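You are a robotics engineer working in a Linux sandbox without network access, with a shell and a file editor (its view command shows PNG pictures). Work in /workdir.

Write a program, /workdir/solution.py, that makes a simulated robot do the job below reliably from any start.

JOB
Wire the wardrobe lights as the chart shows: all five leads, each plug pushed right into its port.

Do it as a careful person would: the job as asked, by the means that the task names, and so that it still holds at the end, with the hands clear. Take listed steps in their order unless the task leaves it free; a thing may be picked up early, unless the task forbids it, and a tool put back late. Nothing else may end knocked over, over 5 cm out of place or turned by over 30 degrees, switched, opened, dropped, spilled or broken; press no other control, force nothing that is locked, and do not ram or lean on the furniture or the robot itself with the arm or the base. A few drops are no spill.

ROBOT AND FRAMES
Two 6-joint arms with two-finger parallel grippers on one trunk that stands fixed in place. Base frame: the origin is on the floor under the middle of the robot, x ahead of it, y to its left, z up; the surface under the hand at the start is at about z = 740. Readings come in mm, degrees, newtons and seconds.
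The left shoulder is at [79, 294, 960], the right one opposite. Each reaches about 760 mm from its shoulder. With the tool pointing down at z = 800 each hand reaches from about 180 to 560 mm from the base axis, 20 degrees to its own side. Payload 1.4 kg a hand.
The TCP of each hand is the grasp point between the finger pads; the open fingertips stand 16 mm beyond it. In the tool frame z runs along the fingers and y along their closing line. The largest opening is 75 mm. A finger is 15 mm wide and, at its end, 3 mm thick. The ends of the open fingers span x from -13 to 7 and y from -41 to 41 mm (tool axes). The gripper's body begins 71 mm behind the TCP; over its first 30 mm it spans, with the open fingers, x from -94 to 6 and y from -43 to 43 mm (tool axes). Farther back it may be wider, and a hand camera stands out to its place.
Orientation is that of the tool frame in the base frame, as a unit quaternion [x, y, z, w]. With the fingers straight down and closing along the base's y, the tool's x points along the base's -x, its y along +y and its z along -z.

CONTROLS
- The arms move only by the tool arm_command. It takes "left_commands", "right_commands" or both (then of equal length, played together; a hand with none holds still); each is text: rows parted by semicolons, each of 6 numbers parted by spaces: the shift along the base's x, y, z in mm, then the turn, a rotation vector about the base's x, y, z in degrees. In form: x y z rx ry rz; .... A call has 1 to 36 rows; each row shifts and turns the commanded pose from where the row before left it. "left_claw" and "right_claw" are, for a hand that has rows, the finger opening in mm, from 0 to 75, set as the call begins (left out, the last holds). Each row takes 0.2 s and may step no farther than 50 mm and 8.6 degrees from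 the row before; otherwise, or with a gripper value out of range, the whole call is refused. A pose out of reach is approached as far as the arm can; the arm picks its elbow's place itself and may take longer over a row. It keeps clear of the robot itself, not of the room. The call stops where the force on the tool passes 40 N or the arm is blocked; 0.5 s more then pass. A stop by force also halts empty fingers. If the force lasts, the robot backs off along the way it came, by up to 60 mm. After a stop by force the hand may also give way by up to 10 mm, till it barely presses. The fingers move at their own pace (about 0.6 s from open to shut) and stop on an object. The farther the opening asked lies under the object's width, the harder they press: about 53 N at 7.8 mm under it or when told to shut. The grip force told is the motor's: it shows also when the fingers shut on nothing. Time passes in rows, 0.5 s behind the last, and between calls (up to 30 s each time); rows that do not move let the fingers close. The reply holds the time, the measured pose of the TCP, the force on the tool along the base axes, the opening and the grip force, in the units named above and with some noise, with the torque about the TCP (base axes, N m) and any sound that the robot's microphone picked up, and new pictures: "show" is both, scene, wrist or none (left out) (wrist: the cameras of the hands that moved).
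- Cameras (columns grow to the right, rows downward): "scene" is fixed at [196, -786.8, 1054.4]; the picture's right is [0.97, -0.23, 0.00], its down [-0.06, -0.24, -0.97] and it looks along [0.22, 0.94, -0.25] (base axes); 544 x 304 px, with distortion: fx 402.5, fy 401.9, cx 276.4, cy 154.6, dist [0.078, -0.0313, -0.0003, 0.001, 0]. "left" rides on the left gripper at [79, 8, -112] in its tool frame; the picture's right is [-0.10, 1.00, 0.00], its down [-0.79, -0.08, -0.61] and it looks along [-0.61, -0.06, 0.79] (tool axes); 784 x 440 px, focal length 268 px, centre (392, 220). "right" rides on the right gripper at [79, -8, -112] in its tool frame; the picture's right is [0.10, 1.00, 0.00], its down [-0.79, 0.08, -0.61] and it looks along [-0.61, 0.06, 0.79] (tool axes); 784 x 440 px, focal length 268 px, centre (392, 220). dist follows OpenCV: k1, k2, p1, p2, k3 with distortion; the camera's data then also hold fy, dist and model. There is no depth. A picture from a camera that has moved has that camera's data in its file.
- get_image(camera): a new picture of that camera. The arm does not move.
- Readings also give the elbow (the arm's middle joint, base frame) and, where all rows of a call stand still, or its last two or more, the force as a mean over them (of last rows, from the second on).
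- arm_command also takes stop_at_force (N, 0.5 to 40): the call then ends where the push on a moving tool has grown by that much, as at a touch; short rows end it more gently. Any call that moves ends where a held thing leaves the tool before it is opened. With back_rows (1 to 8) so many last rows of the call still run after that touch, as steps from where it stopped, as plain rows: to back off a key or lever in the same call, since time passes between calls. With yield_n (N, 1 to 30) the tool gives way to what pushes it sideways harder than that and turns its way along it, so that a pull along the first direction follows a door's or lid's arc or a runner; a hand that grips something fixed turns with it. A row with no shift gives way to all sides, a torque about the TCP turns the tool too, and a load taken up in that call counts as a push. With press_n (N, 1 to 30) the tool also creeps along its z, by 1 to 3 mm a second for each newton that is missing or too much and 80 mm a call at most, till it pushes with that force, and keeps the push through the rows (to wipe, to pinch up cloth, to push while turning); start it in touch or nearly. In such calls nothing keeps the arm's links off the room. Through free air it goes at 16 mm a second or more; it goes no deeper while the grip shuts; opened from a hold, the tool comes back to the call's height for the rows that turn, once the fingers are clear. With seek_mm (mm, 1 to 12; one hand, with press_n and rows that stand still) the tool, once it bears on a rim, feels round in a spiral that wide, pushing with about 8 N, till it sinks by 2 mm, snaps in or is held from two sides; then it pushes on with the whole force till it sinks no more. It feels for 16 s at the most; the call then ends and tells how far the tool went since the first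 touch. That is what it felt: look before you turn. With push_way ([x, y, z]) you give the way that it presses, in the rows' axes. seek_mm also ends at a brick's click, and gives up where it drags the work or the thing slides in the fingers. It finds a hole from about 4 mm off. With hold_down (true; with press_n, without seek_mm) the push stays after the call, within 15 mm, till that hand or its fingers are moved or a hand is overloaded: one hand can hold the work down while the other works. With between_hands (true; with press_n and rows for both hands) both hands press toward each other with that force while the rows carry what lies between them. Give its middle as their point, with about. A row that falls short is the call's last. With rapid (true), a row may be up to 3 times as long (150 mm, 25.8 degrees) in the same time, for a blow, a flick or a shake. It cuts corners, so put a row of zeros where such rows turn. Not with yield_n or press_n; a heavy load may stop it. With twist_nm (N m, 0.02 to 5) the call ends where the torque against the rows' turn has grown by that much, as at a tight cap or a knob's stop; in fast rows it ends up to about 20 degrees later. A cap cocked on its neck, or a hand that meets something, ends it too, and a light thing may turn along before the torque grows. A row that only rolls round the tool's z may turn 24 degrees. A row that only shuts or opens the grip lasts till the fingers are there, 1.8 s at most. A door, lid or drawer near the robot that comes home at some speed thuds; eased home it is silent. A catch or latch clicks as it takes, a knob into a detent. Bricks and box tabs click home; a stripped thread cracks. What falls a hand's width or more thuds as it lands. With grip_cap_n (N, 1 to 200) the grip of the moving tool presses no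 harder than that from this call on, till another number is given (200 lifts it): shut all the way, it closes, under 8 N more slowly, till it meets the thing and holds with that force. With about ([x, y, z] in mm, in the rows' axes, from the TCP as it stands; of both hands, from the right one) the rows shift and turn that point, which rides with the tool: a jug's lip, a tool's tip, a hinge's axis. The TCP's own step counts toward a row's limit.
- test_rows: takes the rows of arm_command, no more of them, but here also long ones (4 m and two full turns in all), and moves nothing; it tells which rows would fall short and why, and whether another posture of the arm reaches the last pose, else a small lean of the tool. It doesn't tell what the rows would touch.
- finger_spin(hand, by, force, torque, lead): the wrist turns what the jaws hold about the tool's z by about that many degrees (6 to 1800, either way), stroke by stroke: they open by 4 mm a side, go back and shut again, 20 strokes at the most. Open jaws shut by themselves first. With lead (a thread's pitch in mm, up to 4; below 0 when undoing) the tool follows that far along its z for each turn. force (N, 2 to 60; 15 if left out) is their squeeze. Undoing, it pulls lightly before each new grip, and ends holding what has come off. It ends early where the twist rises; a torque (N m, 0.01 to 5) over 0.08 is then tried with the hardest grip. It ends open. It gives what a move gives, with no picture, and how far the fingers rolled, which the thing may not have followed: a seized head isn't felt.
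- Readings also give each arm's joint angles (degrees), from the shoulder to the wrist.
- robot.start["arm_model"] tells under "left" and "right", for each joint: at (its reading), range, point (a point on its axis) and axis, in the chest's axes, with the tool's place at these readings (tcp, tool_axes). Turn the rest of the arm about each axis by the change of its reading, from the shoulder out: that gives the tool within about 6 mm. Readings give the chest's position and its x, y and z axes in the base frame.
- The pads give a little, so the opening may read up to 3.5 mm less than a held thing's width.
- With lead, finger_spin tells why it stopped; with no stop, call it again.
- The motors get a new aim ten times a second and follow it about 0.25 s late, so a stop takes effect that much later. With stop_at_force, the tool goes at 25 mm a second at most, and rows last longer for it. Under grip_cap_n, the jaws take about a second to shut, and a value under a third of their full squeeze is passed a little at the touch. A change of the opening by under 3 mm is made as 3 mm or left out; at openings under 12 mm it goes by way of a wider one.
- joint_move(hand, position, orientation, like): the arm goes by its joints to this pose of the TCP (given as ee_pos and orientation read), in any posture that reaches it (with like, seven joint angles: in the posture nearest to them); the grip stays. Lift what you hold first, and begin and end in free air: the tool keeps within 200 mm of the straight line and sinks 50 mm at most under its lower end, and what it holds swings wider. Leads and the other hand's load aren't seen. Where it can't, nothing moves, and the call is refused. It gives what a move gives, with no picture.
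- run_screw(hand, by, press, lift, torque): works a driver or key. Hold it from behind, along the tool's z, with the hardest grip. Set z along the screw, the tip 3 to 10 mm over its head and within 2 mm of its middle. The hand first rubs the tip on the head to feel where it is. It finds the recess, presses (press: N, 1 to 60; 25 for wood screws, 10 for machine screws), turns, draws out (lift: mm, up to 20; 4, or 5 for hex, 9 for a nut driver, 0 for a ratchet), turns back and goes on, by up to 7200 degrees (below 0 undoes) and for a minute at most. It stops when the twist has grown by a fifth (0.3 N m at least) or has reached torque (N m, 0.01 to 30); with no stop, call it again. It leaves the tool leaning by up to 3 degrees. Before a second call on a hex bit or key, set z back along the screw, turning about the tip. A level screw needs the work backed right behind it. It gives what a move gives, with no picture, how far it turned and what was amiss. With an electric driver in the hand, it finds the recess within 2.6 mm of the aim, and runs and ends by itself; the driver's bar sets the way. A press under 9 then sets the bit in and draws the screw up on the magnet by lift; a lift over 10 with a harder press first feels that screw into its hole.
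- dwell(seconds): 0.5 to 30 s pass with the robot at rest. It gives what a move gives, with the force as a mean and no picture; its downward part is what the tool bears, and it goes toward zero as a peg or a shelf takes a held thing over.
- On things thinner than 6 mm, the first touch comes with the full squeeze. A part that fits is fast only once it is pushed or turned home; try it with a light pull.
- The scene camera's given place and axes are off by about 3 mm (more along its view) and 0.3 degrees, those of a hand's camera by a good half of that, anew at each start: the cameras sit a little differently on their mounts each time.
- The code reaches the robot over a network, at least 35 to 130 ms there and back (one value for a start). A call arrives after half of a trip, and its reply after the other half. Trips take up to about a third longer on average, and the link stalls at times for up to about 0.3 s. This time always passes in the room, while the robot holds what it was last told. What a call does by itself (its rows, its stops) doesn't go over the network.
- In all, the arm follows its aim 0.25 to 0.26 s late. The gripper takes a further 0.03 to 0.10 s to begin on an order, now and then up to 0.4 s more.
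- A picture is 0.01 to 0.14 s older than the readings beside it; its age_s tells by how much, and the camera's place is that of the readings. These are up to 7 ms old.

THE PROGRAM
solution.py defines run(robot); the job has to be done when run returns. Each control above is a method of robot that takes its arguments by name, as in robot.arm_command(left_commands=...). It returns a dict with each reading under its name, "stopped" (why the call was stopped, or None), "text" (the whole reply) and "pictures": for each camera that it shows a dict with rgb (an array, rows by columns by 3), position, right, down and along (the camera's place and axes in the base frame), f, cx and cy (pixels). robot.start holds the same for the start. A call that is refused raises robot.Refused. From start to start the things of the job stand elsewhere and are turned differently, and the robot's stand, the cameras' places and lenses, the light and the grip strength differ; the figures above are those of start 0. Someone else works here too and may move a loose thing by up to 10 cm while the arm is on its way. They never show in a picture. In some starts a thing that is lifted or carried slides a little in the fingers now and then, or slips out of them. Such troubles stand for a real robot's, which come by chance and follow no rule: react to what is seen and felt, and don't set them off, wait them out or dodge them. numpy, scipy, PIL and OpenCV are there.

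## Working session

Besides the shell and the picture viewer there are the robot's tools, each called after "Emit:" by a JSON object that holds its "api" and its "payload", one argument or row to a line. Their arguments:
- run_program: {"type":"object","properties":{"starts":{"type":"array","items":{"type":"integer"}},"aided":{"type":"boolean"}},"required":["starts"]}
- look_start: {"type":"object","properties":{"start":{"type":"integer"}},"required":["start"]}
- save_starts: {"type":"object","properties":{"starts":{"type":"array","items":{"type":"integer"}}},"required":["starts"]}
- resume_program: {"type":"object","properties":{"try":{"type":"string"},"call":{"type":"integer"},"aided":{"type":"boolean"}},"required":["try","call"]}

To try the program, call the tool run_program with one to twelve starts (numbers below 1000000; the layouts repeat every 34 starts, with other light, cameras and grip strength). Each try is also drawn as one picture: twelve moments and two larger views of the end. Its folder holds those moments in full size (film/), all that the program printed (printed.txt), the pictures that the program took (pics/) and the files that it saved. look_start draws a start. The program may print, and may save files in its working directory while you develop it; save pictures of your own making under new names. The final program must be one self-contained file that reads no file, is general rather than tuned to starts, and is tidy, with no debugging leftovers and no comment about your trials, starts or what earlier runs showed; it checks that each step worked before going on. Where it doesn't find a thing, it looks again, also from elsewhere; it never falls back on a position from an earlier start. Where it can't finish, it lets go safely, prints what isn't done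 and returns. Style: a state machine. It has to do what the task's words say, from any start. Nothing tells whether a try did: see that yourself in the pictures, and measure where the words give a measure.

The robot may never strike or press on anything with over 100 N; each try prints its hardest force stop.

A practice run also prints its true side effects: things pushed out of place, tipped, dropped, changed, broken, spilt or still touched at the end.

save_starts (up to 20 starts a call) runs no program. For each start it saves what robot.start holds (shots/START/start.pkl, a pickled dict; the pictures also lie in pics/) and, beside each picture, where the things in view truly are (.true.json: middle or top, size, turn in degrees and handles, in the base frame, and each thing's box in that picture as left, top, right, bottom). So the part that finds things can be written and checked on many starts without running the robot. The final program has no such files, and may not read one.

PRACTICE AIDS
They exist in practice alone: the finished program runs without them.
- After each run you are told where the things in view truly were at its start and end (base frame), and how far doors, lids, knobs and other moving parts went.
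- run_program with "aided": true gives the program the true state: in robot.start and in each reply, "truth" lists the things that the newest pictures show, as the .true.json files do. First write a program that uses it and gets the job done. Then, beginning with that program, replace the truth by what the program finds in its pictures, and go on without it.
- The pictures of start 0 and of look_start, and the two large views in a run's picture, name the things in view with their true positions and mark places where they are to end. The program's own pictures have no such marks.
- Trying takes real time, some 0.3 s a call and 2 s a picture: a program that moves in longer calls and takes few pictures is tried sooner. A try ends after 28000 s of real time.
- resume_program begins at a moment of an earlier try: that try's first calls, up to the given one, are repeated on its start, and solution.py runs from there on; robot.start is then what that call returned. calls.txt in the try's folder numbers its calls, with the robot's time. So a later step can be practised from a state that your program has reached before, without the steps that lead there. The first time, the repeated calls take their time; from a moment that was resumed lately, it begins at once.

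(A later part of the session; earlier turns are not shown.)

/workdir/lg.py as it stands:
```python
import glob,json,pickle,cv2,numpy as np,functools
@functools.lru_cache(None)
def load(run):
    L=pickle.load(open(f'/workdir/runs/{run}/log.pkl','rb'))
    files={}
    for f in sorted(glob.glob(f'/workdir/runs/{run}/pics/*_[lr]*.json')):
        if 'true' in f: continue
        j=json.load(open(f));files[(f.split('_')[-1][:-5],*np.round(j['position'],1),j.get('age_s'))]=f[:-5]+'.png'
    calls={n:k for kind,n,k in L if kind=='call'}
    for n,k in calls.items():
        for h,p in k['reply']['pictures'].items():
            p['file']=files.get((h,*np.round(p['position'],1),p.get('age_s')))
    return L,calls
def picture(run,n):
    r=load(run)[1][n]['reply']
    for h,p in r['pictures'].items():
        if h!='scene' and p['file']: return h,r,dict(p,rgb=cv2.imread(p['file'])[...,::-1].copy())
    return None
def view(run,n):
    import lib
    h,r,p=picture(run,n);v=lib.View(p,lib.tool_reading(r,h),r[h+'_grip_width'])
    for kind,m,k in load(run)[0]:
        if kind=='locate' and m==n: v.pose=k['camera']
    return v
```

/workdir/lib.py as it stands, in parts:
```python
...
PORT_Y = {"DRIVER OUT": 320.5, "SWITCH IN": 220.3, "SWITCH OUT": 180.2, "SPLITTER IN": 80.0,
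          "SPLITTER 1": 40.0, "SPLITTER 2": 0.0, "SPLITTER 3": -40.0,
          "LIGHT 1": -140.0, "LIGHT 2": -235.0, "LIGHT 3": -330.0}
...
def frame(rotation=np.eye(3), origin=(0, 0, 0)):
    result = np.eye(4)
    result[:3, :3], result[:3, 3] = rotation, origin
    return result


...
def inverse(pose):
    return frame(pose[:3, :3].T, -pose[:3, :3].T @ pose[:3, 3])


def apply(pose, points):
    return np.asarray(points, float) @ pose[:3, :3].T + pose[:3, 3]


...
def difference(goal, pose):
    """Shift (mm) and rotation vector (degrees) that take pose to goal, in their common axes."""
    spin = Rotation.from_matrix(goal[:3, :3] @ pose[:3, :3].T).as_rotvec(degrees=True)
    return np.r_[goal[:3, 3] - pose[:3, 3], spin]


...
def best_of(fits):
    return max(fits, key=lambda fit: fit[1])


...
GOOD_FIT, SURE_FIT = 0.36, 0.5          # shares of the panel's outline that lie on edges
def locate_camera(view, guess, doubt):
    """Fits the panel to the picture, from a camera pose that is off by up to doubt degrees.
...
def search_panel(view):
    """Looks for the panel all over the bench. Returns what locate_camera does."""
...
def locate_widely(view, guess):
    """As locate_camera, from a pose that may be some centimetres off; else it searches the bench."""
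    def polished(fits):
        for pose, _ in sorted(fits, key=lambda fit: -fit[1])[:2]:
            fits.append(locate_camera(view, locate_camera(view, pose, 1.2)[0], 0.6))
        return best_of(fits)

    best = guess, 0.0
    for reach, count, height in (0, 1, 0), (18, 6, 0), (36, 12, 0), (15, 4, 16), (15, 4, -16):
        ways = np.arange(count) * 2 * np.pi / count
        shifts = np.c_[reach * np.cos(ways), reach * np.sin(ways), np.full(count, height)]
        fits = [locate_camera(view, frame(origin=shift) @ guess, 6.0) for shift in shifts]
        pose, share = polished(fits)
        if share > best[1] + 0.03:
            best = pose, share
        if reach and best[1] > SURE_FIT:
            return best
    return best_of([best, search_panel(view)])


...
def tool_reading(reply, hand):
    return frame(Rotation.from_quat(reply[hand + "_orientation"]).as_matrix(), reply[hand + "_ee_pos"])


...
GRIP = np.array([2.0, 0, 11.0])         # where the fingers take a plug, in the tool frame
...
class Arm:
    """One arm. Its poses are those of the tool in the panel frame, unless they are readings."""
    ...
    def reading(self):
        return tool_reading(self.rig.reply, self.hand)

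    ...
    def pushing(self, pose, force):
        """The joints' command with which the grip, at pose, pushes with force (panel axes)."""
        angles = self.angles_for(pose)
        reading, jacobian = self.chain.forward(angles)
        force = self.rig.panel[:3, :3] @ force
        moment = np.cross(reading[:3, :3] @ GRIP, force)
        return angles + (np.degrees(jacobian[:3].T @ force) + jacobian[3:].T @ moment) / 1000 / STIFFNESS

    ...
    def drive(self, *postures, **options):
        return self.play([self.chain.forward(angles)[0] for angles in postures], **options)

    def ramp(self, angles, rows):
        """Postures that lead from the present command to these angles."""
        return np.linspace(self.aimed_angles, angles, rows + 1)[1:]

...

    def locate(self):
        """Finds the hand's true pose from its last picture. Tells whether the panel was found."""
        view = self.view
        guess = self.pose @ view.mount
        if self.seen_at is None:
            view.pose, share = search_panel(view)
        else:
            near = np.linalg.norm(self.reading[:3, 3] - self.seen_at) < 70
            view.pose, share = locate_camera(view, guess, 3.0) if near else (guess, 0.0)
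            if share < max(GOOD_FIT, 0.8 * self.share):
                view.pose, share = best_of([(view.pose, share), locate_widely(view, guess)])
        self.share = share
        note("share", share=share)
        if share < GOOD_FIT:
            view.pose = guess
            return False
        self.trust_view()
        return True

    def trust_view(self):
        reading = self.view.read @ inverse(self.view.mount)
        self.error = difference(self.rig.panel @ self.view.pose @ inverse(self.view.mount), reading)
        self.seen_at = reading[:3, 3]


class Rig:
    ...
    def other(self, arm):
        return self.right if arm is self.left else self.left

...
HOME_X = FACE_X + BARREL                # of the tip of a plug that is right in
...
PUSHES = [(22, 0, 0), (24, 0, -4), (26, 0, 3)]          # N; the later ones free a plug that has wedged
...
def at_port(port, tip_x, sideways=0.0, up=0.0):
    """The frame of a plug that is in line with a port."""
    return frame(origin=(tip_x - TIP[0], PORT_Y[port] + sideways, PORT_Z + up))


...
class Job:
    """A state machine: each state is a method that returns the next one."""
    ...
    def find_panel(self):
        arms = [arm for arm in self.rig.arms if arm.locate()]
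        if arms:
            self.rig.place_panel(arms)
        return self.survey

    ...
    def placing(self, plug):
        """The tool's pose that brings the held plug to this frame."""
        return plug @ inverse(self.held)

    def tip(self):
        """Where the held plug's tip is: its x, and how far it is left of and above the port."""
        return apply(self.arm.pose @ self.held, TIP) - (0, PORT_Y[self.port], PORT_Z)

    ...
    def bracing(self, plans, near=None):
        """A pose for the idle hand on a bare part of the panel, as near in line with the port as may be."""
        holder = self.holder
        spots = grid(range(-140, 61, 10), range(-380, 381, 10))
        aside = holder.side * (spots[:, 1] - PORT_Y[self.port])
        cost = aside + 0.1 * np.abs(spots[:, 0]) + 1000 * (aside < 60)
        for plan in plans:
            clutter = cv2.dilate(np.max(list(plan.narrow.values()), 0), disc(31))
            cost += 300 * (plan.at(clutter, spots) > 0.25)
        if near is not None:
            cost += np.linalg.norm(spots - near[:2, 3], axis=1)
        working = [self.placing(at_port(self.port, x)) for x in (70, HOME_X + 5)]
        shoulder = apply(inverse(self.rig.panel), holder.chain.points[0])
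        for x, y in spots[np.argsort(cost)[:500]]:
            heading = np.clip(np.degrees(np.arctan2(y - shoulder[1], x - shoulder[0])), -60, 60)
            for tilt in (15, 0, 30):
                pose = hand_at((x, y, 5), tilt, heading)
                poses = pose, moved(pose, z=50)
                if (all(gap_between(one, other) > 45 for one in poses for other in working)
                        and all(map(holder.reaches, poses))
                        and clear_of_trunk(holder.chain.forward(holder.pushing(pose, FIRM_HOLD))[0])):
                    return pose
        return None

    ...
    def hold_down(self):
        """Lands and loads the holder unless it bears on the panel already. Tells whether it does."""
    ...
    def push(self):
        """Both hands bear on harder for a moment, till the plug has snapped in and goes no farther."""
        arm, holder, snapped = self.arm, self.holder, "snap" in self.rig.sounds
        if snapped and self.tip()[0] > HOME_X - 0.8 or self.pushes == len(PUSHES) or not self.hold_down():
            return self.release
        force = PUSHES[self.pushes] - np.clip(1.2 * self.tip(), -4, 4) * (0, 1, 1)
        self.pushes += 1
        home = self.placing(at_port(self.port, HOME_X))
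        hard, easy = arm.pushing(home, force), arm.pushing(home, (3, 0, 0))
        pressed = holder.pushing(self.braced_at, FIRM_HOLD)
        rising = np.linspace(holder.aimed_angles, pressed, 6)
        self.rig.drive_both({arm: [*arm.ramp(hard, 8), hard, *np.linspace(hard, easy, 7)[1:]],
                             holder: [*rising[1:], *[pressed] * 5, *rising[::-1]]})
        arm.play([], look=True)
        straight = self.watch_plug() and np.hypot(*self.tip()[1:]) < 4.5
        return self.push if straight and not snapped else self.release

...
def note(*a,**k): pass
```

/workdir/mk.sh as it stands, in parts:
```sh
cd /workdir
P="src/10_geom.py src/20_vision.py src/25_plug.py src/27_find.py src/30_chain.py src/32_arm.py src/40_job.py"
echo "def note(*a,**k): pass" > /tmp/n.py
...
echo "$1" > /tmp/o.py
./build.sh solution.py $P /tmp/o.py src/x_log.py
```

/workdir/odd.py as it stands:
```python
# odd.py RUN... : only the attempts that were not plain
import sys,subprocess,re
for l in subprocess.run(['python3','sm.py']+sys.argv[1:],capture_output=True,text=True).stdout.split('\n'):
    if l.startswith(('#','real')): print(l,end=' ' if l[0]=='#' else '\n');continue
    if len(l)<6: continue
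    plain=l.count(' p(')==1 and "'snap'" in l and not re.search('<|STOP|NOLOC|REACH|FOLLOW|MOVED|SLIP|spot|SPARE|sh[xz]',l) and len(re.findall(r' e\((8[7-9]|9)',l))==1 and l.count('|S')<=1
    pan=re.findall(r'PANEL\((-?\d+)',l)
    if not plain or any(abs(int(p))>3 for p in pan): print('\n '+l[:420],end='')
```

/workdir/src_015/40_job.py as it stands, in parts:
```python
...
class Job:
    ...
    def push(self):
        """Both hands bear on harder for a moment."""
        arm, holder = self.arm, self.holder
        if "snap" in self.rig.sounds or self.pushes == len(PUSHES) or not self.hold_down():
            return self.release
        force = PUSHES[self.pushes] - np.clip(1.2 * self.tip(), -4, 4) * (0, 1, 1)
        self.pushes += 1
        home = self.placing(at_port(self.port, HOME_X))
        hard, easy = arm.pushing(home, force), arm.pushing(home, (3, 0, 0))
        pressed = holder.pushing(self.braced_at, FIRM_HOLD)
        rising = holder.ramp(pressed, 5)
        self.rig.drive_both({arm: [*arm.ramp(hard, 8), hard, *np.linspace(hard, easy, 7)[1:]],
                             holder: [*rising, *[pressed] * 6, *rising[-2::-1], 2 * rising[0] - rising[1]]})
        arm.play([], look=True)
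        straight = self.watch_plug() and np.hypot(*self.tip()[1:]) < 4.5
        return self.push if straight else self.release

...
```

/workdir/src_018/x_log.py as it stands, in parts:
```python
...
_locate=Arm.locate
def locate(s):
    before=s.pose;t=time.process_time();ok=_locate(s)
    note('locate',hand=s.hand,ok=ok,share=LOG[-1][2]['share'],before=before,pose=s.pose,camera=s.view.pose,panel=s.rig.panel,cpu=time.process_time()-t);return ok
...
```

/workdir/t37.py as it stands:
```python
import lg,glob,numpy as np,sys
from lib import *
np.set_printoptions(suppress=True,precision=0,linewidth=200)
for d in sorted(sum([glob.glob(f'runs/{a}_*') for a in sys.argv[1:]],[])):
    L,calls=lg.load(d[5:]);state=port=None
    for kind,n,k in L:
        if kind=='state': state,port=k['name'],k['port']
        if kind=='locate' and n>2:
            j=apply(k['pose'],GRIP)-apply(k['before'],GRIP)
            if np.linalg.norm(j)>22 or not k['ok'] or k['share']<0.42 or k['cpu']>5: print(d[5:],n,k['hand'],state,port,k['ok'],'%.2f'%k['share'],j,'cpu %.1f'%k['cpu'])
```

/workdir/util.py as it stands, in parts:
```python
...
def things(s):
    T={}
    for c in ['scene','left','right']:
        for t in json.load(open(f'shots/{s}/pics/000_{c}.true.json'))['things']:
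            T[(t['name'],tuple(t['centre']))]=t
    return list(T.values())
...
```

View /workdir/v/a.png

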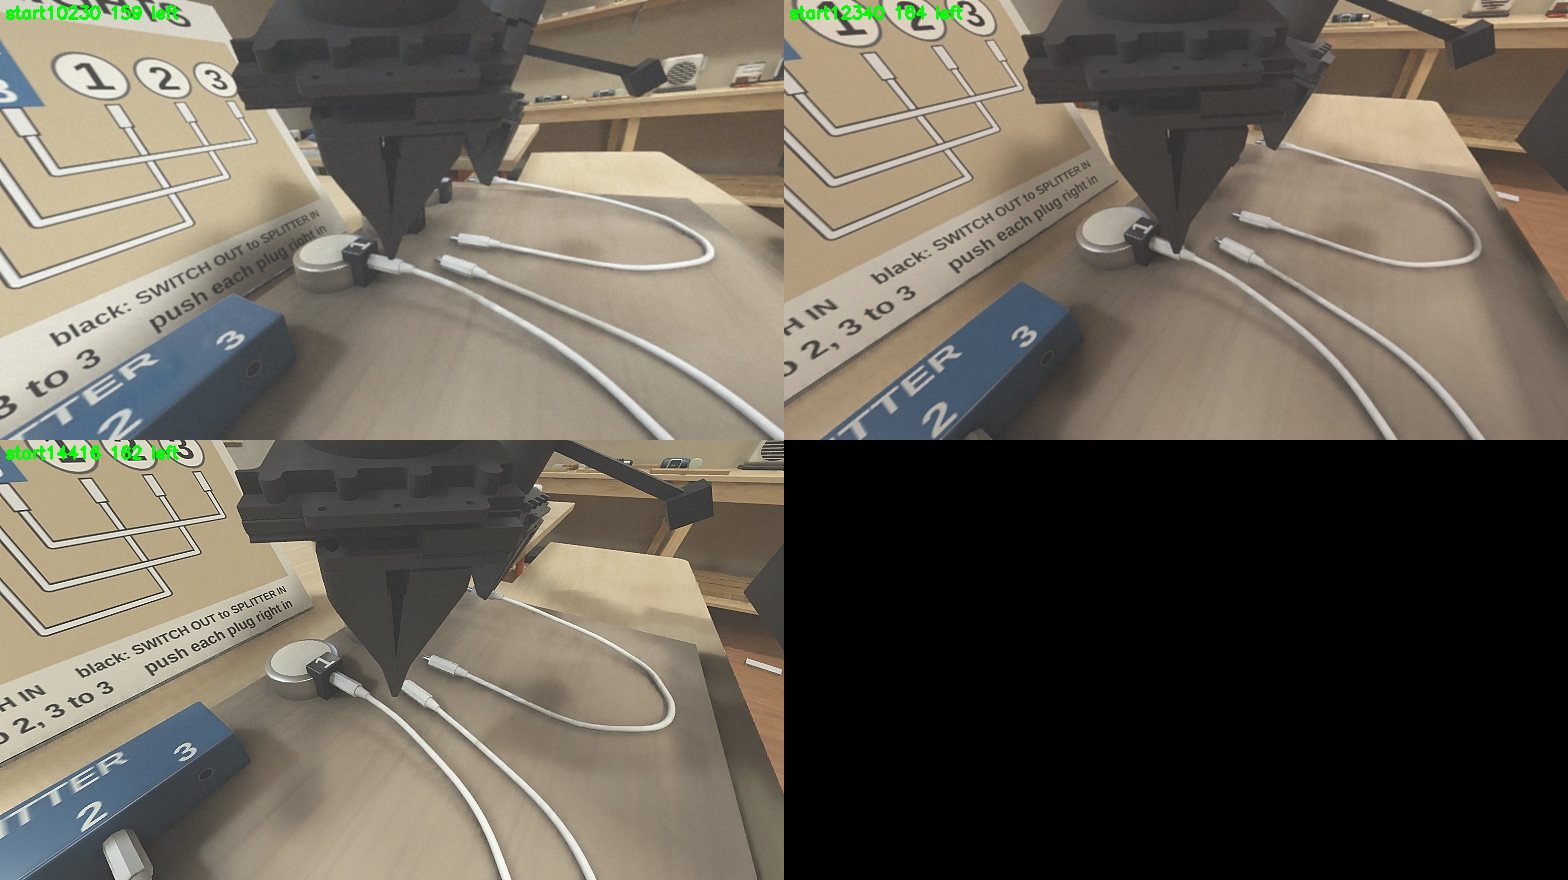

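```bash
cd /workdir && cat > t38.py <<'P'
# share of the best false fit in the rings, against that of the true one
import lg,glob,numpy as np,sys,pickle
from lib import *
from multiprocessing import Pool
cv2.setNumThreads(1)
np.set_printoptions(suppress=True,precision=0,linewidth=200)
cases=[]
for d in sorted(sum([glob.glob(f'runs/{a}_*') for a in sys.argv[1:]],[])):
    L,calls=lg.load(d[5:]);state=port=None
    for kind,n,k in L:
        if kind=='state': state,port=k['name'],k['port']
        if kind=='locate' and n>2:
            j=apply(k['pose'],GRIP)-apply(k['before'],GRIP)
            if (np.linalg.norm(j)>26 or k['cpu']>5) and state!='survey': cases.append((d[5:],n,state,k['before'],k['pose'],k['share']))
def one(c):
    run,n,state,before,pose,sh=c
    try: v=lg.view(run,n)
    except Exception: return ''
    guess=before@v.mount;out=[]
    for reach,count,height in (0,1,0),(18,6,0),(36,12,0),(15,4,16),(15,4,-16):
        ways=np.arange(count)*2*np.pi/count
        shifts=np.c_[reach*np.cos(ways),reach*np.sin(ways),np.full(count,height)]
        fits=[locate_camera(v,frame(origin=s)@guess,6.0) for s in shifts]
        for p,_ in sorted(fits,key=lambda f:-f[1])[:2]: fits.append(locate_camera(v,locate_camera(v,p,1.2)[0],0.6))
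        out+=[(apply(p@inverse(v.mount),GRIP)-apply(before,GRIP),s) for p,s in fits]
    true=apply(pose,GRIP)-apply(before,GRIP)
    if np.linalg.norm(true)>60: true=max([o for o in out if np.linalg.norm(o[0])<20],key=lambda o:o[1])[0]
    good=max([o for o in out if np.linalg.norm(o[0]-true)<8],key=lambda o:o[1],default=(true,0))
    bad=max([o for o in out if np.linalg.norm(o[0]-true)>12],key=lambda o:o[1],default=(true,0))
    return f'{run[4:]} {n} {state} true {good[1]:.2f} {good[0]} false {bad[1]:.2f} {bad[0]}'
with Pool(2) as p:
    for l in p.imap(one,cases): print(l)
P
time OMP_NUM_THREADS=1 OPENBLAS_NUM_THREADS=1 python3 t38.py 019 020
```

```text
start7166 35 enter true 0.49 [0. 2. 0.] false 0.30 [ 9.  8. -9.]
start7166 138 approach true 0.60 [20. 22. -7.] false 0.39 [ 9. 21.  0.]
start7166 163 brace true 0.69 [ 31.  22. -11.] false 0.41 [18. 13. -1.]
start7166 184 brace true 0.45 [ 2. 10. -1.] false 0.33 [-1. 25.  1.]
start7166 205 brace true 0.61 [ 22.  21. -10.] false 0.49 [-78.  15. -11.]
start9208 122 brace true 0.51 [ 5.  0. -2.] false 0.37 [-1. 12. -1.]
start9208 184 carry true 0.50 [ 2. -3. -2.] false 0.39 [13. -5. -7.]
start9208 208 brace true 0.50 [3. 2. 0.] false 0.33 [ 2. 20. -1.]
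start10230 14 enter true 0.47 [ 1.  2. -0.] false 0.27 [  2. -12.  -1.]
start10230 37 enter true 0.46 [0. 1. 0.] false 0.27 [-7. -6. 10.]
start10230 57 enter true 0.44 [ 0.  0. -0.] false 0.29 [-11. -15.  11.]
start10230 116 brace true 0.44 [ 8.  1. -1.] false 0.40 [  7.  -2. -16.]
start10230 179 brace true 0.41 [ 2.  3. -4.] false 0.30 [ 1. 19. -3.]
start11285 75 brace true 0.50 [-1. -8. -7.] false 0.41 [-5. -6.  5.]
start11285 116 brace true 0.46 [ 3.  2. -3.] false 0.38 [ -7.   0. -23.]
start11285 178 carry true 0.50 [-3. -0. -2.] false 0.34 [ 9. -0. -9.]
start11285 179 brace true 0.47 [1. 2. 0.] false 0.34 [-3. 13.  9.]
start12340 38 enter true 0.44 [ 0.  1. -1.] false 0.27 [ 10.   5. -11.]
start12340 58 enter true 0.46 [ 0.  1. -1.] false 0.30 [ 7. -6. -9.]
start12340 121 brace true 0.50 [9. 5. 3.] false 0.41 [ 9. 18.  4.]
start12340 142 brace true 0.39 [1. 3. 5.] false 0.25 [-9. 17.  4.]
start12340 185 brace true 0.39 [2. 4. 1.] false 0.29 [-1. 19.  7.]
start13395 55 enter true 0.49 [-0. -1. -1.] false 0.32 [-7.  2. 10.]
start13395 137 brace true 0.47 [-2. -1. -1.] false 0.25 [ 8.  3. -9.]
start13395 141 enter true 0.44 [-0.  1. -0.] false 0.26 [ 11.   5. -11.]
start13395 179 brace true 0.46 [ 0. -2.  3.] false 0.31 [-1. 13.  2.]
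start14416 35 enter true 0.50 [-0. -0. -1.] false 0.31 [-6. -7. 10.]
start14416 140 brace true 0.50 [-7. -1.  0.] false 0.24 [-0.  5. -9.]
start14416 144 enter true 0.46 [1. 1. 0.] false 0.30 [10.  5. -8.]
start15472 37 enter true 0.45 [ 0. -0. -0.] false 0.26 [ 15.   4. -13.]
start15472 116 brace true 0.49 [ 1. -0.  1.] false 0.42 [  6. -15.  -2.]
start15472 136 brace true 0.42 [0. 2. 3.] false 0.30 [-11.  16.   6.]
start15472 178 brace true 0.46 [-0. -3.  2.] false 0.29 [ 1. 18.  0.]
start16527 141 brace true 0.50 [ 2.  5. -1.] false 0.37 [-5. 15. -1.]
start16527 163 brace true 0.71 [ 31.  11. -13.] false 0.35 [17. -0. -7.]
start16527 184 brace true 0.47 [ 3.  6. -7.] false 0.27 [-13.   6.   8.]
start16527 204 brace true 0.56 [ 25.  10. -12.] false 0.45 [ 5. 10. -2.]
start17583 31 brace true 0.35 [1. 2. 2.] false 0.25 [ 0.  0. 16.]
start17583 55 enter true 0.43 [ 1.  1. -0.] false 0.26 [13.  3. -7.]
start17583 116 brace true 0.43 [ 1. -4. -4.] false 0.37 [ 3. -4.  9.]
start17583 136 brace true 0.45 [ 1. -1.  3.] false 0.36 [-7. 12.  5.]
start17583 177 brace true 0.44 [ 1. -2.  6.] false 0.25 [-4. 11.  8.]
real	3m9.518s
user	5m47.916s
sys	0m14.055s
```

```bash
cd /workdir && cp -r src src_020 && python3 - <<'P'
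def sub(p,a,b):
    s=open(p).read();assert s.count(a)==1,(p,a,s.count(a));open(p,'w').write(s.replace(a,b))
sub('src/20_vision.py','''    """As locate_camera, from a pose that may be some centimetres off; else it searches the bench."""
    def polished(fits):
        for pose, _ in sorted(fits, key=lambda fit: -fit[1])[:2]:
            fits.append(locate_camera(view, locate_camera(view, pose, 1.2)[0], 0.6))
        return best_of(fits)

    best = guess, 0.0
''','''    """As locate_camera, from a pose that may be some centimetres off."""
    best = guess, 0.0
''')
sub('src/20_vision.py','''        pose, share = polished(fits)
        if share > best[1] + 0.03:
            best = pose, share
        if reach and best[1] > SURE_FIT:
            return best
    return best_of([best, search_panel(view)])''','''        for pose, _ in sorted(fits, key=lambda fit: -fit[1])[:2]:
            fits.append(locate_camera(view, locate_camera(view, pose, 1.2)[0], 0.6))
        pose, share = best_of([best] + [fit for fit in fits if np.linalg.norm((fit[0] - guess)[:3, 3]) < 65])
        if share > best[1] + 0.03:
            best = pose, share
        if reach and best[1] > SURE_FIT:
            break
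    return best''')
sub('src/32_arm.py','''    def locate(self):
        """Finds the hand's true pose from its last picture. Tells whether the panel was found."""
        view = self.view
        guess = self.pose @ view.mount
        if self.seen_at is None:
            view.pose, share = search_panel(view)
        else:
            near = np.linalg.norm(self.reading[:3, 3] - self.seen_at) < 70
            view.pose, share = locate_camera(view, guess, 3.0) if near else (guess, 0.0)
            if share < max(GOOD_FIT, 0.8 * self.share):
                view.pose, share = best_of([(view.pose, share), locate_widely(view, guess)])
        self.share = share
        note("share", share=share)
        if share < GOOD_FIT:
            view.pose = guess
            return False
        self.trust_view()
        return True
''','''    def locate(self, anywhere=False):
        """Finds the hand's true pose from its last picture. Tells whether the panel was found.

        Only a picture of the whole panel is fit for searching anywhere: a part may look like other things.
        """
        view = self.view
        guess = self.pose @ view.mount
        fit = guess, 0.0
        if self.seen_at is not None:
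            if np.linalg.norm(self.reading[:3, 3] - self.seen_at) < 70:
                fit = locate_camera(view, guess, 3.0)
            if fit[1] < max(GOOD_FIT, 0.8 * self.share):
                fit = best_of([fit, locate_widely(view, guess)])
        if anywhere and fit[1] < SURE_FIT:
            fit = best_of([fit, search_panel(view)])
        view.pose, self.share = fit
        note("share", share=self.share)
        if self.share < GOOD_FIT:
            view.pose = guess
            return False
        self.trust_view()
        return True
''')
s=open('src/40_job.py').read()
assert s.count("if arm.locate()]")==2
open('src/40_job.py','w').write(s.replace("if arm.locate()]","if arm.locate(anywhere=True)]"))
sub('src/40_job.py','''        if near is not None:
            cost += np''','''        for port in self.seated:        # its cord hangs above the panel, and so is not where a plan shows it
            cost += 300 * ((spots[:, 0] > 5) & (np.abs(spots[:, 1] - PORT_Y[port]) < 28))
        if near is not None:
            cost += np''')
sub('src/40_job.py','''        """Both hands bear on harder for a moment, till the plug has snapped in and goes no farther."""
        arm, holder, snapped = self.arm, self.holder, "snap" in self.rig.sounds
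        if snapped and self.tip()[0] > HOME_X - 0.8 or self.pushes == len(PUSHES) or not self.hold_down():
''','''        """Both hands bear on harder for a moment, till the plug has snapped in."""
        arm, holder = self.arm, self.holder
        if "snap" in self.rig.sounds or self.pushes == len(PUSHES) or not self.hold_down():
''')
sub('src/40_job.py','''self.push if straight and not snapped else''','''self.push if straight else''')
sub('src/x_log.py','''def locate(s):
    before=s.pose;t=time.process_time();ok=_locate(s)''','''def locate(s,**kw):
    before=s.pose;t=time.process_time();ok=_locate(s,**kw)''')
P
sh mk.sh "LIMIT=11;MAXCALLS=500" && python3 -c "import solution" && cat > t39.py <<'P'
# the extra pushes after a snap: did the true place ever change?
import lg,glob,numpy as np,sys
from lib import *
tot=ch=0
for d in sorted(sum([glob.glob(f'runs/{a}_*') for a in sys.argv[1:]],[])):
    L,calls=lg.load(d[5:]);port=None;seq=[];panel=None;snap=False
    for kind,n,k in L:
        if kind=='state':
            port=k['port']
            if k['name']=='release':
                if len(seq)>1: tot+=1;ch+=seq[-1]!=seq[0]; print(seq,end=' ') if seq[-1]!=seq[0] else 0
                seq=[];snap=False
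            if k['name']=='approach': seq=[];snap=False
        if kind!='call': continue
        snap|='snap' in str(k['reply'].get('heard',''))
        T=k['reply'].get('truth',[])
        for t in T:
            if 'panel' in t['name']: panel=t
        if snap and k['args'].get('show')=='wrist':
          for t in T:
            if 'plug' in t['name'] and t['centre'][2]>768:
                e=np.array(t['centre'])-panel['centre'];a=np.radians(panel['yaw']+90)
                if abs(e[1]*np.cos(a)-e[0]*np.sin(a)-PORT_Y[port])<8: seq.append(e[0])
print(tot,ch)
P
python3 t39.py 019 020
```

```text
[np.float64(74.0), np.float64(73.0)] 32 1
```

Emit:
{"api": "run_program", "payload": {
  "starts": [20406,21461]
}}

```text
start 20406: the program ran to its end; ended at 1037 s after 327 calls; force stops 0; side effects: none; picture: runs/021_start20406/film.png
truly, at the start (base frame, mm): red light lead middle [355.0, 263.0, 758.0]; red barrel plug middle [433.0, 301.0, 760.0], turned -91.0 degrees; red barrel plug middle [432.0, 221.0, 760.0], turned -91.0 degrees; black light lead middle [352.0, 143.0, 758.0]; black barrel plug middle [431.0, 181.0, 760.0], turned -91.0 degrees; black barrel plug middle [429.0, 101.0, 760.0], turned -91.0 degrees; white light lead middle [321.0, -2.0, 757.0]; white barrel plug middle [428.0, 58.0, 760.0], turned -91.0 degrees; white barrel plug middle [425.0, -66.0, 760.0], turned -91.0 degrees; white light lead middle [318.0, -172.0, 757.0]; white barrel plug middle [424.0, -112.0, 760.0], turned -91.0 degrees; white barrel plug middle [422.0, -236.0, 760.0], turned -91.0 degrees; white light lead middle [314.0, -342.0, 757.0]; white barrel plug middle [421.0, -282.0, 760.0], turned -91.0 degrees; white barrel plug middle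 [418.0, -406.0, 760.0], turned -91.0 degrees; wardrobe light panel middle [395.0, -63.0, 763.0], turned -91.0 degrees
truly, at the end (base frame, mm): red light lead middle [424.0, 206.0, 766.0]; red barrel plug middle [503.0, 251.0, 773.0], turned -93.0 degrees; red barrel plug middle [497.0, 152.0, 773.0], turned -94.0 degrees; black light lead middle [417.0, 67.0, 764.0]; black barrel plug middle [496.0, 111.0, 773.0], turned -93.0 degrees; black barrel plug middle [489.0, 12.0, 773.0], turned -94.0 degrees; white light lead middle [382.0, -113.0, 763.0]; white barrel plug middle [488.0, -28.0, 773.0], turned -93.0 degrees; white barrel plug middle [478.0, -208.0, 773.0], turned -94.0 degrees; white light lead middle [387.0, -178.0, 762.0]; white barrel plug middle [486.0, -69.0, 773.0], turned -92.0 degrees; white barrel plug middle [472.0, -303.0, 773.0], turned -94.0 degrees; white light lead middle [398.0, -248.0, 767.0]; white barrel plug middle [483.0, -108.0, 773.0], turned -93.0 degrees; white barrel plug middle [467.0, -397.0, 773.0], turned -94.0 degrees; wardrobe light panel middle [411.0, -64.0, 763.0], turned -93.0 degrees
All five leads are plugged in.

start 21461: the program ran to its end; ended at 831 s after 241 calls; force stops 0; side effects: none; picture: runs/021_start21461/film.png
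truly, at the start (base frame, mm): red light lead middle [358.0, 365.0, 758.0]; red barrel plug middle [437.0, 402.0, 760.0], turned -92.0 degrees; red barrel plug middle [434.0, 322.0, 760.0], turned -92.0 degrees; black light lead middle [354.0, 245.0, 758.0]; black barrel plug middle [433.0, 282.0, 760.0], turned -92.0 degrees; black barrel plug middle [430.0, 202.0, 760.0], turned -92.0 degrees; white light lead middle [321.0, 101.0, 757.0]; white barrel plug middle [429.0, 159.0, 760.0], turned -92.0 degrees; white barrel plug middle [424.0, 35.0, 760.0], turned -92.0 degrees; white light lead middle [315.0, -69.0, 757.0]; white barrel plug middle [423.0, -11.0, 760.0], turned -92.0 degrees; white barrel plug middle [419.0, -135.0, 760.0], turned -92.0 degrees; white light lead middle [310.0, -239.0, 757.0]; white barrel plug middle [417.0, -181.0, 760.0], turned -92.0 degrees; white barrel plug middle [413.0, -305.0, 760.0], turned -92.0 degrees; wardrobe light panel middle [394.0, 38.0, 763.0], turned -92.0 degrees
truly, at the end (base frame, mm): red light lead middle [402.0, 309.0, 764.0]; red barrel plug middle [480.0, 355.0, 773.0], turned -92.0 degrees; red barrel plug middle [476.0, 256.0, 773.0], turned -92.0 degrees; black light lead middle [398.0, 168.0, 764.0]; black barrel plug middle [475.0, 215.0, 773.0], turned -91.0 degrees; black barrel plug middle [472.0, 116.0, 773.0], turned -92.0 degrees; white light lead middle [367.0, -12.0, 763.0]; white barrel plug middle [471.0, 76.0, 773.0], turned -91.0 degrees; white barrel plug middle [465.0, -104.0, 773.0], turned -93.0 degrees; white light lead middle [373.0, -76.0, 763.0]; white barrel plug middle [469.0, 35.0, 773.0], turned -91.0 degrees; white barrel plug middle [462.0, -199.0, 773.0], turned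 -92.0 degrees; white light lead middle [385.0, -145.0, 767.0]; white barrel plug middle [468.0, -5.0, 773.0], turned -91.0 degrees; white barrel plug middle [458.0, -293.0, 773.0], turned -95.0 degrees; wardrobe light panel middle [394.0, 38.0, 763.0], turned -92.0 degrees
All five leads are plugged in.
```

```bash
cd /workdir && python3 sm.py 021_start20406 | cut -c1-520; python3 odd.py 021_start21461 | cut -c1-420; python3 t37.py 021; ls runs/021_start20406/pics | head -8
```

```text
##### 021_start20406
 |S
3 SPLITTER 1: l g(-4.1 -0.3 2.7)0.86 h-0 e(82.4 1.8 -0.6) e(94.1 0.3 -0.0) p(96.8 0.1 -0.1) p(96.7 0.2 -0.1) p(96.7 0.3 -0.0) R(97.4 0.1 0.0)0.91 B(-20 -140)(6 1 16) |S
28 SPLITTER 1: r g(-7.0 -0.2 -3.4)0.90 h0 'snap' p(99.6 0.2 0.3) R(99.7 0.1 0.1)0.92 B(20 220)(4 0 12) |S
48 SPLITTER IN: l g(-3.8 -0.2 2.7)0.84 h-0 e(83.5 0.1 0.7) e(93.3 0.1 -0.3) p(96.4 0.1 -0.6) p(96.2 -0.1 -0.6) p(96.3 -0.1 -0.5) R(96.0 0.1 -0.0)0.81 B(20 -100)(4 1 13) |S
73 SPLITTER IN: l g(-7.3 -0.2 -3.4)0.24 h-0 'snap' p(97.5 0.1 -0.3) R(97.8 -0.0 0.0)0.79 B(20 -100)(6 -1 13) |S
92 SWITCH OUT: l g(-7.3 0.6 2.7)0.78 h43 shz0.0 e(83.6 0.1 1.2) e(92.8 0.3 -0.4) 'snap' p(99.5 0.3 -0.3) R(99.6 -0.0 -0.0)0.83 B(-20 20)(4 -1 15) |S
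112 DRIVER OUT: l g(-2.6 -0.1 2.4)0.71 h-0 e(83.0 -1.6 -0.6) e(93.9 -0.2 0.5) p(95.3 -0.2 0.2) p(95.3 -0.1 0.2) p(95.9 -0.2 1.2) R(96.8 0.3 -0.1)0.80 B(-50 170)(4 0 14) |S
136 DRIVER OUT: l g(-8.2 -0.1 -4.1)0.56 h1 p(98.1 0.1 0.5) p(98.0 0.0 0.6) p(98.1 -0.1 0.9) R(97.8 0.4 -0.2)0.77 B(-50 170)(4 -1 13) |S
157 SWITCH IN: l g(-3.9 -0.3 2.7)0.71 h9 e(81.9 -0.7 -0.4) e(93.4 -0.5 0.5) p(96.4 -0.0 -0.0) p(96.5 0.1 -0.1) p(97.5 0.2 2.2) R(98.6 0.2 -0.2)0.80 B(-30 40)(5 -0 14) |S
181 SWITCH IN: l g(-9.3 -0.4 -2.9)0.63 h1 p(98.9 0.2 -0.0) p(98.9 0.4 -0.1) 'snap' p(99.4 -0.0 0.3) R(99.2 0.2 -0.1)0.82 B(-30 40)(5 -0 12) |S
202 LIGHT 1: r g(-7.5 0.2 -2.8)0.84 h21 e(84.3 -0.6 0.6) e(94.2 -0.6 0.1) 'snap' p(100.2 -0.6 0.3) R(100.1 0.3 0.0)0.87 B(-60 40)(6 -2 17) |S
223 SPLITTER 2: r g(-4.0 -0.3 -3.9)0.87 h1 e(83.9 -0.7 -1.2) e(93.0 0.0 0.2) 'snap' p(98.1 0.3 0.9) R(99.1 -0.1 0.3)0.92 B(-50 170)(6 -3 15) |S
245 LIGHT 3: r g(-3.7 0.0 -3.1)0.81 h0 e(83.7 2.6 0.3) e(93.9 0.0 -0.2) 'snap' p(100.8 -0.7 0.3) R(100.2 0.1 0.3)0.90 B(-60 -170)(4 -2 11) |S
265 SPLITTER 3: r g(-4.4 -0.2 -3.5)0.84 h-3 e(82.8 -1.5 -1.8) e(93.1 0.0 0.2) 'snap' p(100.6 -0.1 0.2) R(99.8 -0.4 0.2)0.90 B(0 130)(3 -1 12) |S
285 LIGHT 2: r g(-3.9 -0.3 -3.5)0.82 h-14 e(85.4 0.9 2.6) e(94.2 0.8 0.7) 'snap' p(99.9 1.0 0.9) R(99.9 -0.2 0.3)0.92 B(-40 -90)(3 4 16) |S
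305 DRIVER OUT: l g(-8.3 -0.1 -3.4)0.62 h1 p(98.2 -0.0 -0.0) p(98.1 0.0 -0.1) 'snap' p(98.9 -0.0 1.5) R(98.9 0.2 -0.3)0.77 B(-50 170)(5 -0 13) |S <FINISH@327>
real 2173
##### 021_start21461 
 3 SPLITTER 1: l g(-2.4 -0.5 1.0)0.80 h0 e(84.1 -1.6 1.1) e(93.9 0.5 0.6) p(97.9 0.4 0.5) p(98.0 0.3 0.5) p(98.0 0.7 0.8) R(98.2 0.3 0.0)0.88 B(10 -130)(4 0 15) |S
 29 SPLITTER 1: l g(-6.5 -0.0 -0.2)0.91 h0 'snap' p(99.4 0.4 -0.0) R(99.6 0.2 0.0)0.88 B(10 -130)(4 1 12) |S
 68 SWITCH OUT: l g(-5.4 -1.1 0.8)0.39 h43 shz-0.2 e(82.6 -0.8 -0.1) e(94.3 0.3 -0.1) 'snap' p(100.9 0.2 -0.4) R(99.6 -0.0 -0.0)0.66 B(-40 30)(5 1 13) |S
 128 LIGHT 1: r g(-6.4 -1.9 0.2)0.90 h19 e(82.1 -1.7 0.6) e(89.2 -2.7 -2.1) shx0.4 e(85.5 -1.8 2.1) e(92.8 0.3 -0.3) 'snap' p(99.1 0.3 -0.2) R(99.1 -0.2 0.3)0.92 B(0 60)(6 -1 14) |S
 192 SPLITTER 3: r g(-6.0 -1.6 -0.4)0.78 h-3 e(82.8 -3.7 -3.1) e(83.5 -1.8 -2.5) e(83.7 0.8 1.4) e(92.1 1.4 5.2) shx0.0 e(85.0 -1.3 1.5) e(92.3 3.2 4.4) shx0.0 e(84.4 2.0 4.4) e(92.3 0.8 3.9) shx0.0 e(83.7 -0.4 -0.9) e(93.5 0.3 0.9) 'snap' p(102.0 -0.5 -0.4) R(99.9 -0.1 0.2)0.92 B(-90 130)(6 -1 13) |S
 220 LIGHT 2: r g(-6.2 -1.9 -0.2)0.86 h-13 e(84.3 2.8 1.5) e(92.6 1.2 0.7) 'snap' p(99.2 0.8 1.0) R(99.9 -0.2 0.2)0.92 B(0 -70)(4 -1 12) |S <FINISH@241>real 1862
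021_start20406 209 left brace LIGHT 1 True 0.47 [ 2.  4. -4.] cpu 7.5
021_start20406 271 left brace SPLITTER 3 True 0.47 [ 2.  4. -3.] cpu 7.4
021_start20406 311 right brace DRIVER OUT True 0.48 [ 3. -4. -6.] cpu 7.9
021_start21461 135 left brace LIGHT 1 True 0.45 [-2.  2. -2.] cpu 8.1
021_start21461 227 left brace LIGHT 2 True 0.51 [-37.  10.   0.] cpu 1.7
021_start21461 231 right enter LIGHT 2 True 0.47 [0. 1. 0.] cpu 7.7
021_start21461 241 left survey LIGHT 2 True 0.69 [ 36. -10.  -2.] cpu 1.3
000_left.json
000_left.png
000_right.json
000_right.png
000_scene.json
000_scene.png
002_right.json
002_right.png
```

```bash
cd /workdir && cat rep.py | head -50; python3 rep.py 021_start20406 6 26 | cut -c1-200 | grep -v -E "share"
```

```text
# rep.py RUN [from to] : the log of a try in short
import sys,pickle,numpy as np
from lib import *
np.set_printoptions(suppress=True,linewidth=220,precision=1)
L=pickle.load(open(f'runs/{sys.argv[1]}/log.pkl','rb'))
lo,hi=(int(sys.argv[2]),int(sys.argv[3])) if len(sys.argv)>3 else (0,9999)
def G(T): return apply(T,GRIP)
def rv(T): return Rotation.from_matrix(T[:3,:3]).as_rotvec(degrees=True)
def pl(T): return np.r_[T[:3,3],heading_of(T)]
for kind,n,k in L:
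    if not lo<=n<=hi: continue
    if kind=='state': print('==',k['name'],k['port'])
    elif kind=='call' and n:
        r=k['reply'];a=k['args'];h='left' if 'left_commands' in a or a.get('camera')=='left' else 'right';o='right' if h=='left' else 'left'
        new=[l for l in r['text'].split('\n') if l.strip() and not l.startswith(('left_','right_','chest','t:','pictures','stops so far')) and 'joints allow' not in l]
        print(f" {n} {h[0]} t{r['t']} rows{a.get(h+'_commands','').count(';')+1} F",np.array(r.get(h+'_mean force',r[h+'_force'])),'Fo',np.array(r.get(o+'_mean force',r[o+'_force'])),'w',r[h+'_grip_width'],new or '')
    elif kind=='play': print('     G',G(k['pose']),'lag',difference(k['aim'],k['reading']))
    elif kind=='locate': print('     loc',k['hand'][0],round(k['share'],2),'G',G(k['pose']),'jump',G(k['pose'])-G(k['before']),difference(k['pose'],k['before'])[3:],'cpu',round(k['cpu'],1))
    elif kind=='match': print('     match',k['colour'],[(int(m*100),*pl(p)[[0,1,3]].round().astype(int).tolist()) for m,p in k['found']],k['best'],k['wanted'])
    elif kind=='spot': print('     spot',pl(k['plug']),round(k['share'],2),'was',pl(k['before']))
    elif kind=='grasped': print('     grasped G in plug',apply(inverse(k['held']),GRIP),round(k['share'],2),pl(k['plug']))
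    elif kind=='watch': print('     tip',k['tip'],'refit',k['tip2'],round(k['share'],2),'rot',rv(k['plug']),'drot',rv(inverse(k['held'])@k['fitted']))
    elif kind=='brace': print('     brace',None if k['pose'] is None else (G(k['pose']),k['pose'][:3,2].round(2)))
    elif kind!='call': print('    ',kind,{a:(np.round(b,2) if not isinstance(b,(str,list,dict,set,type(None))) else b) for a,b in k.items()})
 6 l t19.9 rows26 F [ 1.  -0.8  0.1] Fo [1.7 0.7 0.8] w 24.0 
     G [ 24.5 123.2  20. ] lag [ 0.9 -0.7  2.5 -0.1 -0.3  0.1]
     loc l 0.66 G [ 24.5 122.8  19.6] jump [-0.1 -0.3 -0.4] [ 0.1  0.2 -0.1] cpu 0.1
     spot [ 31.6 122.3   5.5   0. ] 0.79 was [ 31.6 122.5   5.5   0.1]
 7 l t25.7 rows25 F [ 0.3 -0.3  1.4] Fo [1.4 0.9 0.8] w 24.0 
     G [ 27.3 120.1   7.6] lag [-1.5  2.2 -5.4  0.5  0.7  0.1]
 8 l t27.3 rows4 F [-0.7  0.7  0.8] Fo [1.5 0.7 0.8] w 9.3 
     G [ 27.5 120.7   7.7] lag [-1.8  1.6 -5.5  0.4  0.5  0. ]
     loc l 0.67 G [ 27.8 120.7   8.2] jump [0.3 0.  0.5] [ 0.   0.1 -0.1] cpu 0.1
     grasped G in plug [-4.1 -0.3  2.7] 0.86 [ 31.9 121.1   5.5  -0. ]
== carry SPLITTER 1
 9 l t29.9 rows10 F [-3.5  3.1  0.2] Fo [1.6 0.6 0.6] w 9.3 
     G [42.5 37.6 35.7] lag [ 1.   1.9 -4.   0.6  0.2  0.1]
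     loc l 0.67 G [40.5 36.4 33.7] jump [-2.  -1.2 -2.1] [ 0.2 -0.5 -0.1] cpu 1.4
     tip [67.1 -3.4 14.3] refit [67.4 -3.3 14.6] 0.87 rot [-0.4 -0.7 -0.2] drot [ 0.  -0.8 -0.1]
== brace SPLITTER 1
 10 r t33.4 rows6 F [0.3 0.1 0.8] Fo [-2.8  2.5 -0.1] w 0.0 
     G [ -17.2 -140.1   61. ] lag [-2.7  0.2 -6.  -0.1  0.6  0.7]
     loc r 0.54 G [ -18.3 -142.2   58.8] jump [-1.1 -2.1 -2.2] [ 0.1 -0.9  0.1] cpu 1.5
     brace (array([ -20., -140.,    5.]), array([ 0.2,  0.1, -1. ]))
 11 r t36.6 rows5 F [ 0.5 -0.2  1.4] Fo [-2.5  1.9  0.2] w 0.0 
     G [ -17.6 -139.3   21.9] lag [-2.3 -0.7 -4.9  0.   0.6  0.2]
 12 r t39.2 rows10 F [-1.3 -1.2  6.7] Fo [-2.6  2.1 -0.1] w 0.0 
     G [ -17.1 -139.5    0.5] lag [-2.8 -0.5 -8.5  0.   0.6  0.2]
 13 r t41.2 rows7 F [ 5.9  0.4 15.9] Fo [-2.4  1.8 -0.1] w 0.0 
     G [ -24.6 -139.5   -2.2] lag [-79.9 -19.1 -26.1  -3.5  16.6  -0.1]
== enter SPLITTER 1
 14 l t46.8 rows25 F [-0.3  0.4 -0.6] Fo [ 5.8  0.1 16.8] w 9.3 
     G [55.5 40.4 19.5] lag [ 1.8 -0.8  0.9 -0.3 -0.2  0. ]
     loc l 0.61 G [55.8 41.4 19.3] jump [ 0.3  1.  -0.3] [-0.  -0.   0.1] cpu 0.1
     tip [82.4  1.8 -0.6] refit [81.9  1.7  0. ] 0.9 rot [0.2 0.2 0.1] drot [0.  0.  0.2]
 15 l t54.3 rows34 F [-12.2   3.   -2.5] Fo [ 5.8  0.5 15.5] w 9.3 
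     G [71.8 42.  20.6] lag [ 63.6  -3.8  33.7  -4.1 -13.    4.1]
     loc l 0.63 G [67.5 39.9 19.7] jump [-4.3 -2.2 -0.9] [ 0.   0.5 -0.5] cpu 0.1
     tip [94.1  0.3 -0. ] refit [94.2  0.3  0.5] 0.92 rot [-0.1  0.1  0.3] drot [-0.  -0.6 -0. ]
== push SPLITTER 1
 16 l t58.2 rows16 F [-6.5  0.3 -0.2] Fo [ 5.3 -0.6 16.8] w 9.3 
 17 l t59.6 rows4 F [-5.9  1.6 -1. ] Fo [ 5.  -0.6 16.9] w 9.3 
     G [68.1 39.2 19.3] lag [23.7 -0.7  8.6 -1.4 -4.6  1.4]
     loc l 0.63 G [70.2 39.7 19.9] jump [2.1 0.6 0.6] [-0.1 -0.3  0.3] cpu 0.1
     tip [96.8  0.1 -0.1] refit [97.2  0.1  0.2] 0.91 rot [0.1 0.6 0.1] drot [ 0.  -0.7 -0.2]
== push SPLITTER 1
 18 l t63.5 rows16 F [-2.5 -0.6  1.1] Fo [ 3.3  0.2 18.1] w 9.3 
 19 l t64.9 rows4 F [-3.3 -0.6  0.3] Fo [ 3.8 -0.4 17. ] w 9.3 
     G [70.2 39.6 20. ] lag [21.7 -1.2  7.8 -1.3 -4.3  1.2]
     loc l 0.63 G [70.2 39.8 19.9] jump [-0.   0.2 -0.2] [-0. -0.  0.] cpu 0.1
     tip [96.7  0.2 -0.1] refit [97.1  0.1  0.2] 0.92 rot [0.1 0.6 0.1] drot [ 0.  -0.6 -0.1]
== push SPLITTER 1
 20 l t68.8 rows16 F [-3.3 -0.8  0.8] Fo [ 5.4 -0.9 18. ] w 9.3 
 21 l t70.2 rows4 F [-3.  -0.5  0.2] Fo [ 4.7 -0.9 17.5] w 9.3 
     G [70.1 39.8 19.9] lag [21.7 -1.3  7.9 -1.3 -4.4  1.2]
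     loc l 0.63 G [70.2 39.9 20. ] jump [0.  0.1 0.1] [ 0.  0. -0.] cpu 0.1
     tip [96.7  0.3 -0. ] refit [96.8  0.2  0.3] 0.92 rot [0.1 0.7 0.1] drot [ 0.  -0.3 -0. ]
== push SPLITTER 1
== release SPLITTER 1
 22 l t71.4 rows3 F [-0.3 -0.2  0.3] Fo [ 4.9 -1.2 17.7] w 9.3 
     G [68.7 39.1 19.7] lag [ 1.6  0.6  0.1 -0.1 -0.2  0.2]
 23 l t73.0 rows4 F [ 0.4 -0.7 -0.1] Fo [ 4.9 -0.8 17.8] w 30.4 
     G [68.7 39.2 19.7] lag [ 1.6  0.5  0.1 -0.1 -0.2  0.2]
 24 l t74.6 rows5 F [ 0.5 -0.2 -1.1] Fo [ 5.  -0.8 17.1] w 30.4 
     G [63.4 40.9 44.7] lag [ 1.2 -1.7 10.  -0.4 -0.6  0.1]
     loc l 0.64 G [65.9 43.5 44.4] jump [ 2.5  2.6 -0.3] [ 0.  -0.2  0.4] cpu 0.1
== withdraw SPLITTER 1
 25 r t76.9 rows8 F [-0.7  0.1 -0.8] Fo [ 0.5 -0.  -0.9] w 0.0 
     G [ -20.  -141.5   61.9] lag [ 4.6  2.   5.9  0.6 -0.9  0.1]
== survey SPLITTER 1
 26 l t79.1 rows8 F [ 2.1 -1.4  1. ] Fo [-0.4  0.1 -1.2] w 0.0 
     G [-76.2 202.  190.1] lag [-5.4  3.2  0.6 -0.3  0.8 -0.4]
```

```bash
cd /workdir && cat > mkres.py <<'P'
# mkres.py RUN N exp.py : solution.py that takes up the job's state of a logged try at call N
import sys,pickle,base64,lg,numpy as np,subprocess
from lib import *
run,N=sys.argv[1],int(sys.argv[2])
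L,calls=lg.load(run);S=dict(arms={},seated=set())
S['start']={k:v for k,v in calls[0]['reply'].items() if k not in('pictures','truth')}
for kind,n,k in L:
    if n>N: break
    if kind=='state': S['port']=k['port'];st=k['name']
    if kind=='locate': S['panel']=k['panel'];S['arms'].setdefault(k['hand'],{}).update(pose=k['pose'],at=n,share=k['share'])
    if kind=='play':
        S['arms'].setdefault(k['hand'],{}).update(aim=k['aim'],pose=k['pose'],at=n)
        if st=='brace' and np.linalg.norm((k['aim']-k['reading'])[:3,3])<30: S['braced']=k['pose']
    if kind=='watch': S['held']=k['held']
    if kind=='locate' and st in('enter','grasp'): S['hand']=k['hand']
    if kind=='grasped': S['held']=k['held']
for h,a in S['arms'].items():
    a['reading']=tool_reading(calls[a['at']]['reply'],h);a['error']=difference(S['panel']@a['pose'],a['reading'])
open('/tmp/s.py','w').write('import pickle,base64\nS=pickle.loads(base64.b64decode(%r))\n'%base64.b64encode(pickle.dumps(S))+'''
def note(*a,**k): pass
np.set_printoptions(suppress=True,precision=1,linewidth=200)
def restore(robot):
    class F: start=S['start']
    keep=Arm.keep_picture;Arm.keep_picture=lambda s:None
    job=Job(F);Arm.keep_picture=keep
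    rig=job.rig;rig.robot=robot;rig.reply=robot.start;rig.panel=S['panel']
    for arm in rig.arms:
        a=S['arms'][arm.hand];arm.aim=a['aim'];arm.error=a['error'];arm.seen_at=a['reading'][:3,3];arm.share=a['share']
        if arm.hand==S['hand']: job.arm=arm;job.holder=rig.other(arm)
    job.port=S['port'];job.held=S['held'];job.braced_at=S['braced']
    return job
def tell(job,tag):
    r=job.rig.reply;T=r.get('truth',[]);p=[t for t in T if 'plug' in t['name'] and t['centre'][2]>768];pan=[t for t in T if 'panel' in t['name']]
    plug=job.arm.pose@job.held
    me=apply(job.rig.panel@plug,(0,0,0))
    p=sorted(p,key=lambda t:np.linalg.norm(t['centre']-me))[:1]
    print(tag,'tip',job.tip(),'rot',Rotation.from_matrix(plug[:3,:3]).as_rotvec(degrees=True),'F',np.array(r[job.arm.hand+'_force']),'lead %.0f %.0f'%(job.arm.lead,job.holder.lead),[(t['centre'],t['yaw'],t['tilt']) for t in p],[t['centre'][0] for t in pan],job.rig.sounds,(r['stopped'] or '')[:60])
''')
P='src/10_geom.py src/20_vision.py src/25_plug.py src/27_find.py src/30_chain.py src/32_arm.py src/40_job.py'.split()
subprocess.run(['./build.sh','solution.py',*P,'/tmp/s.py',sys.argv[3]])
print(S['port'],S['hand'])
P
cat > /tmp/e1.py <<'P'
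def run(robot):
    job=restore(robot);arm,holder=job.arm,job.holder
    tell(job,'start')
    home=job.placing(at_port(job.port,HOME_X))
    for f in (14,17,20,23,26,29,32):
        hard=arm.pushing(home,(f,0,0))
        arm.drive(*arm.ramp(hard,3),look=True);stop=job.rig.reply['stopped'];arm.locate();tell(job,f)
        if 'snap' in job.rig.sounds or arm.lead<20: break
P
python3 mkres.py 021_start20406 15 /tmp/e1.py && python3 -c "import solution"
```

```text
SPLITTER 1 left
```

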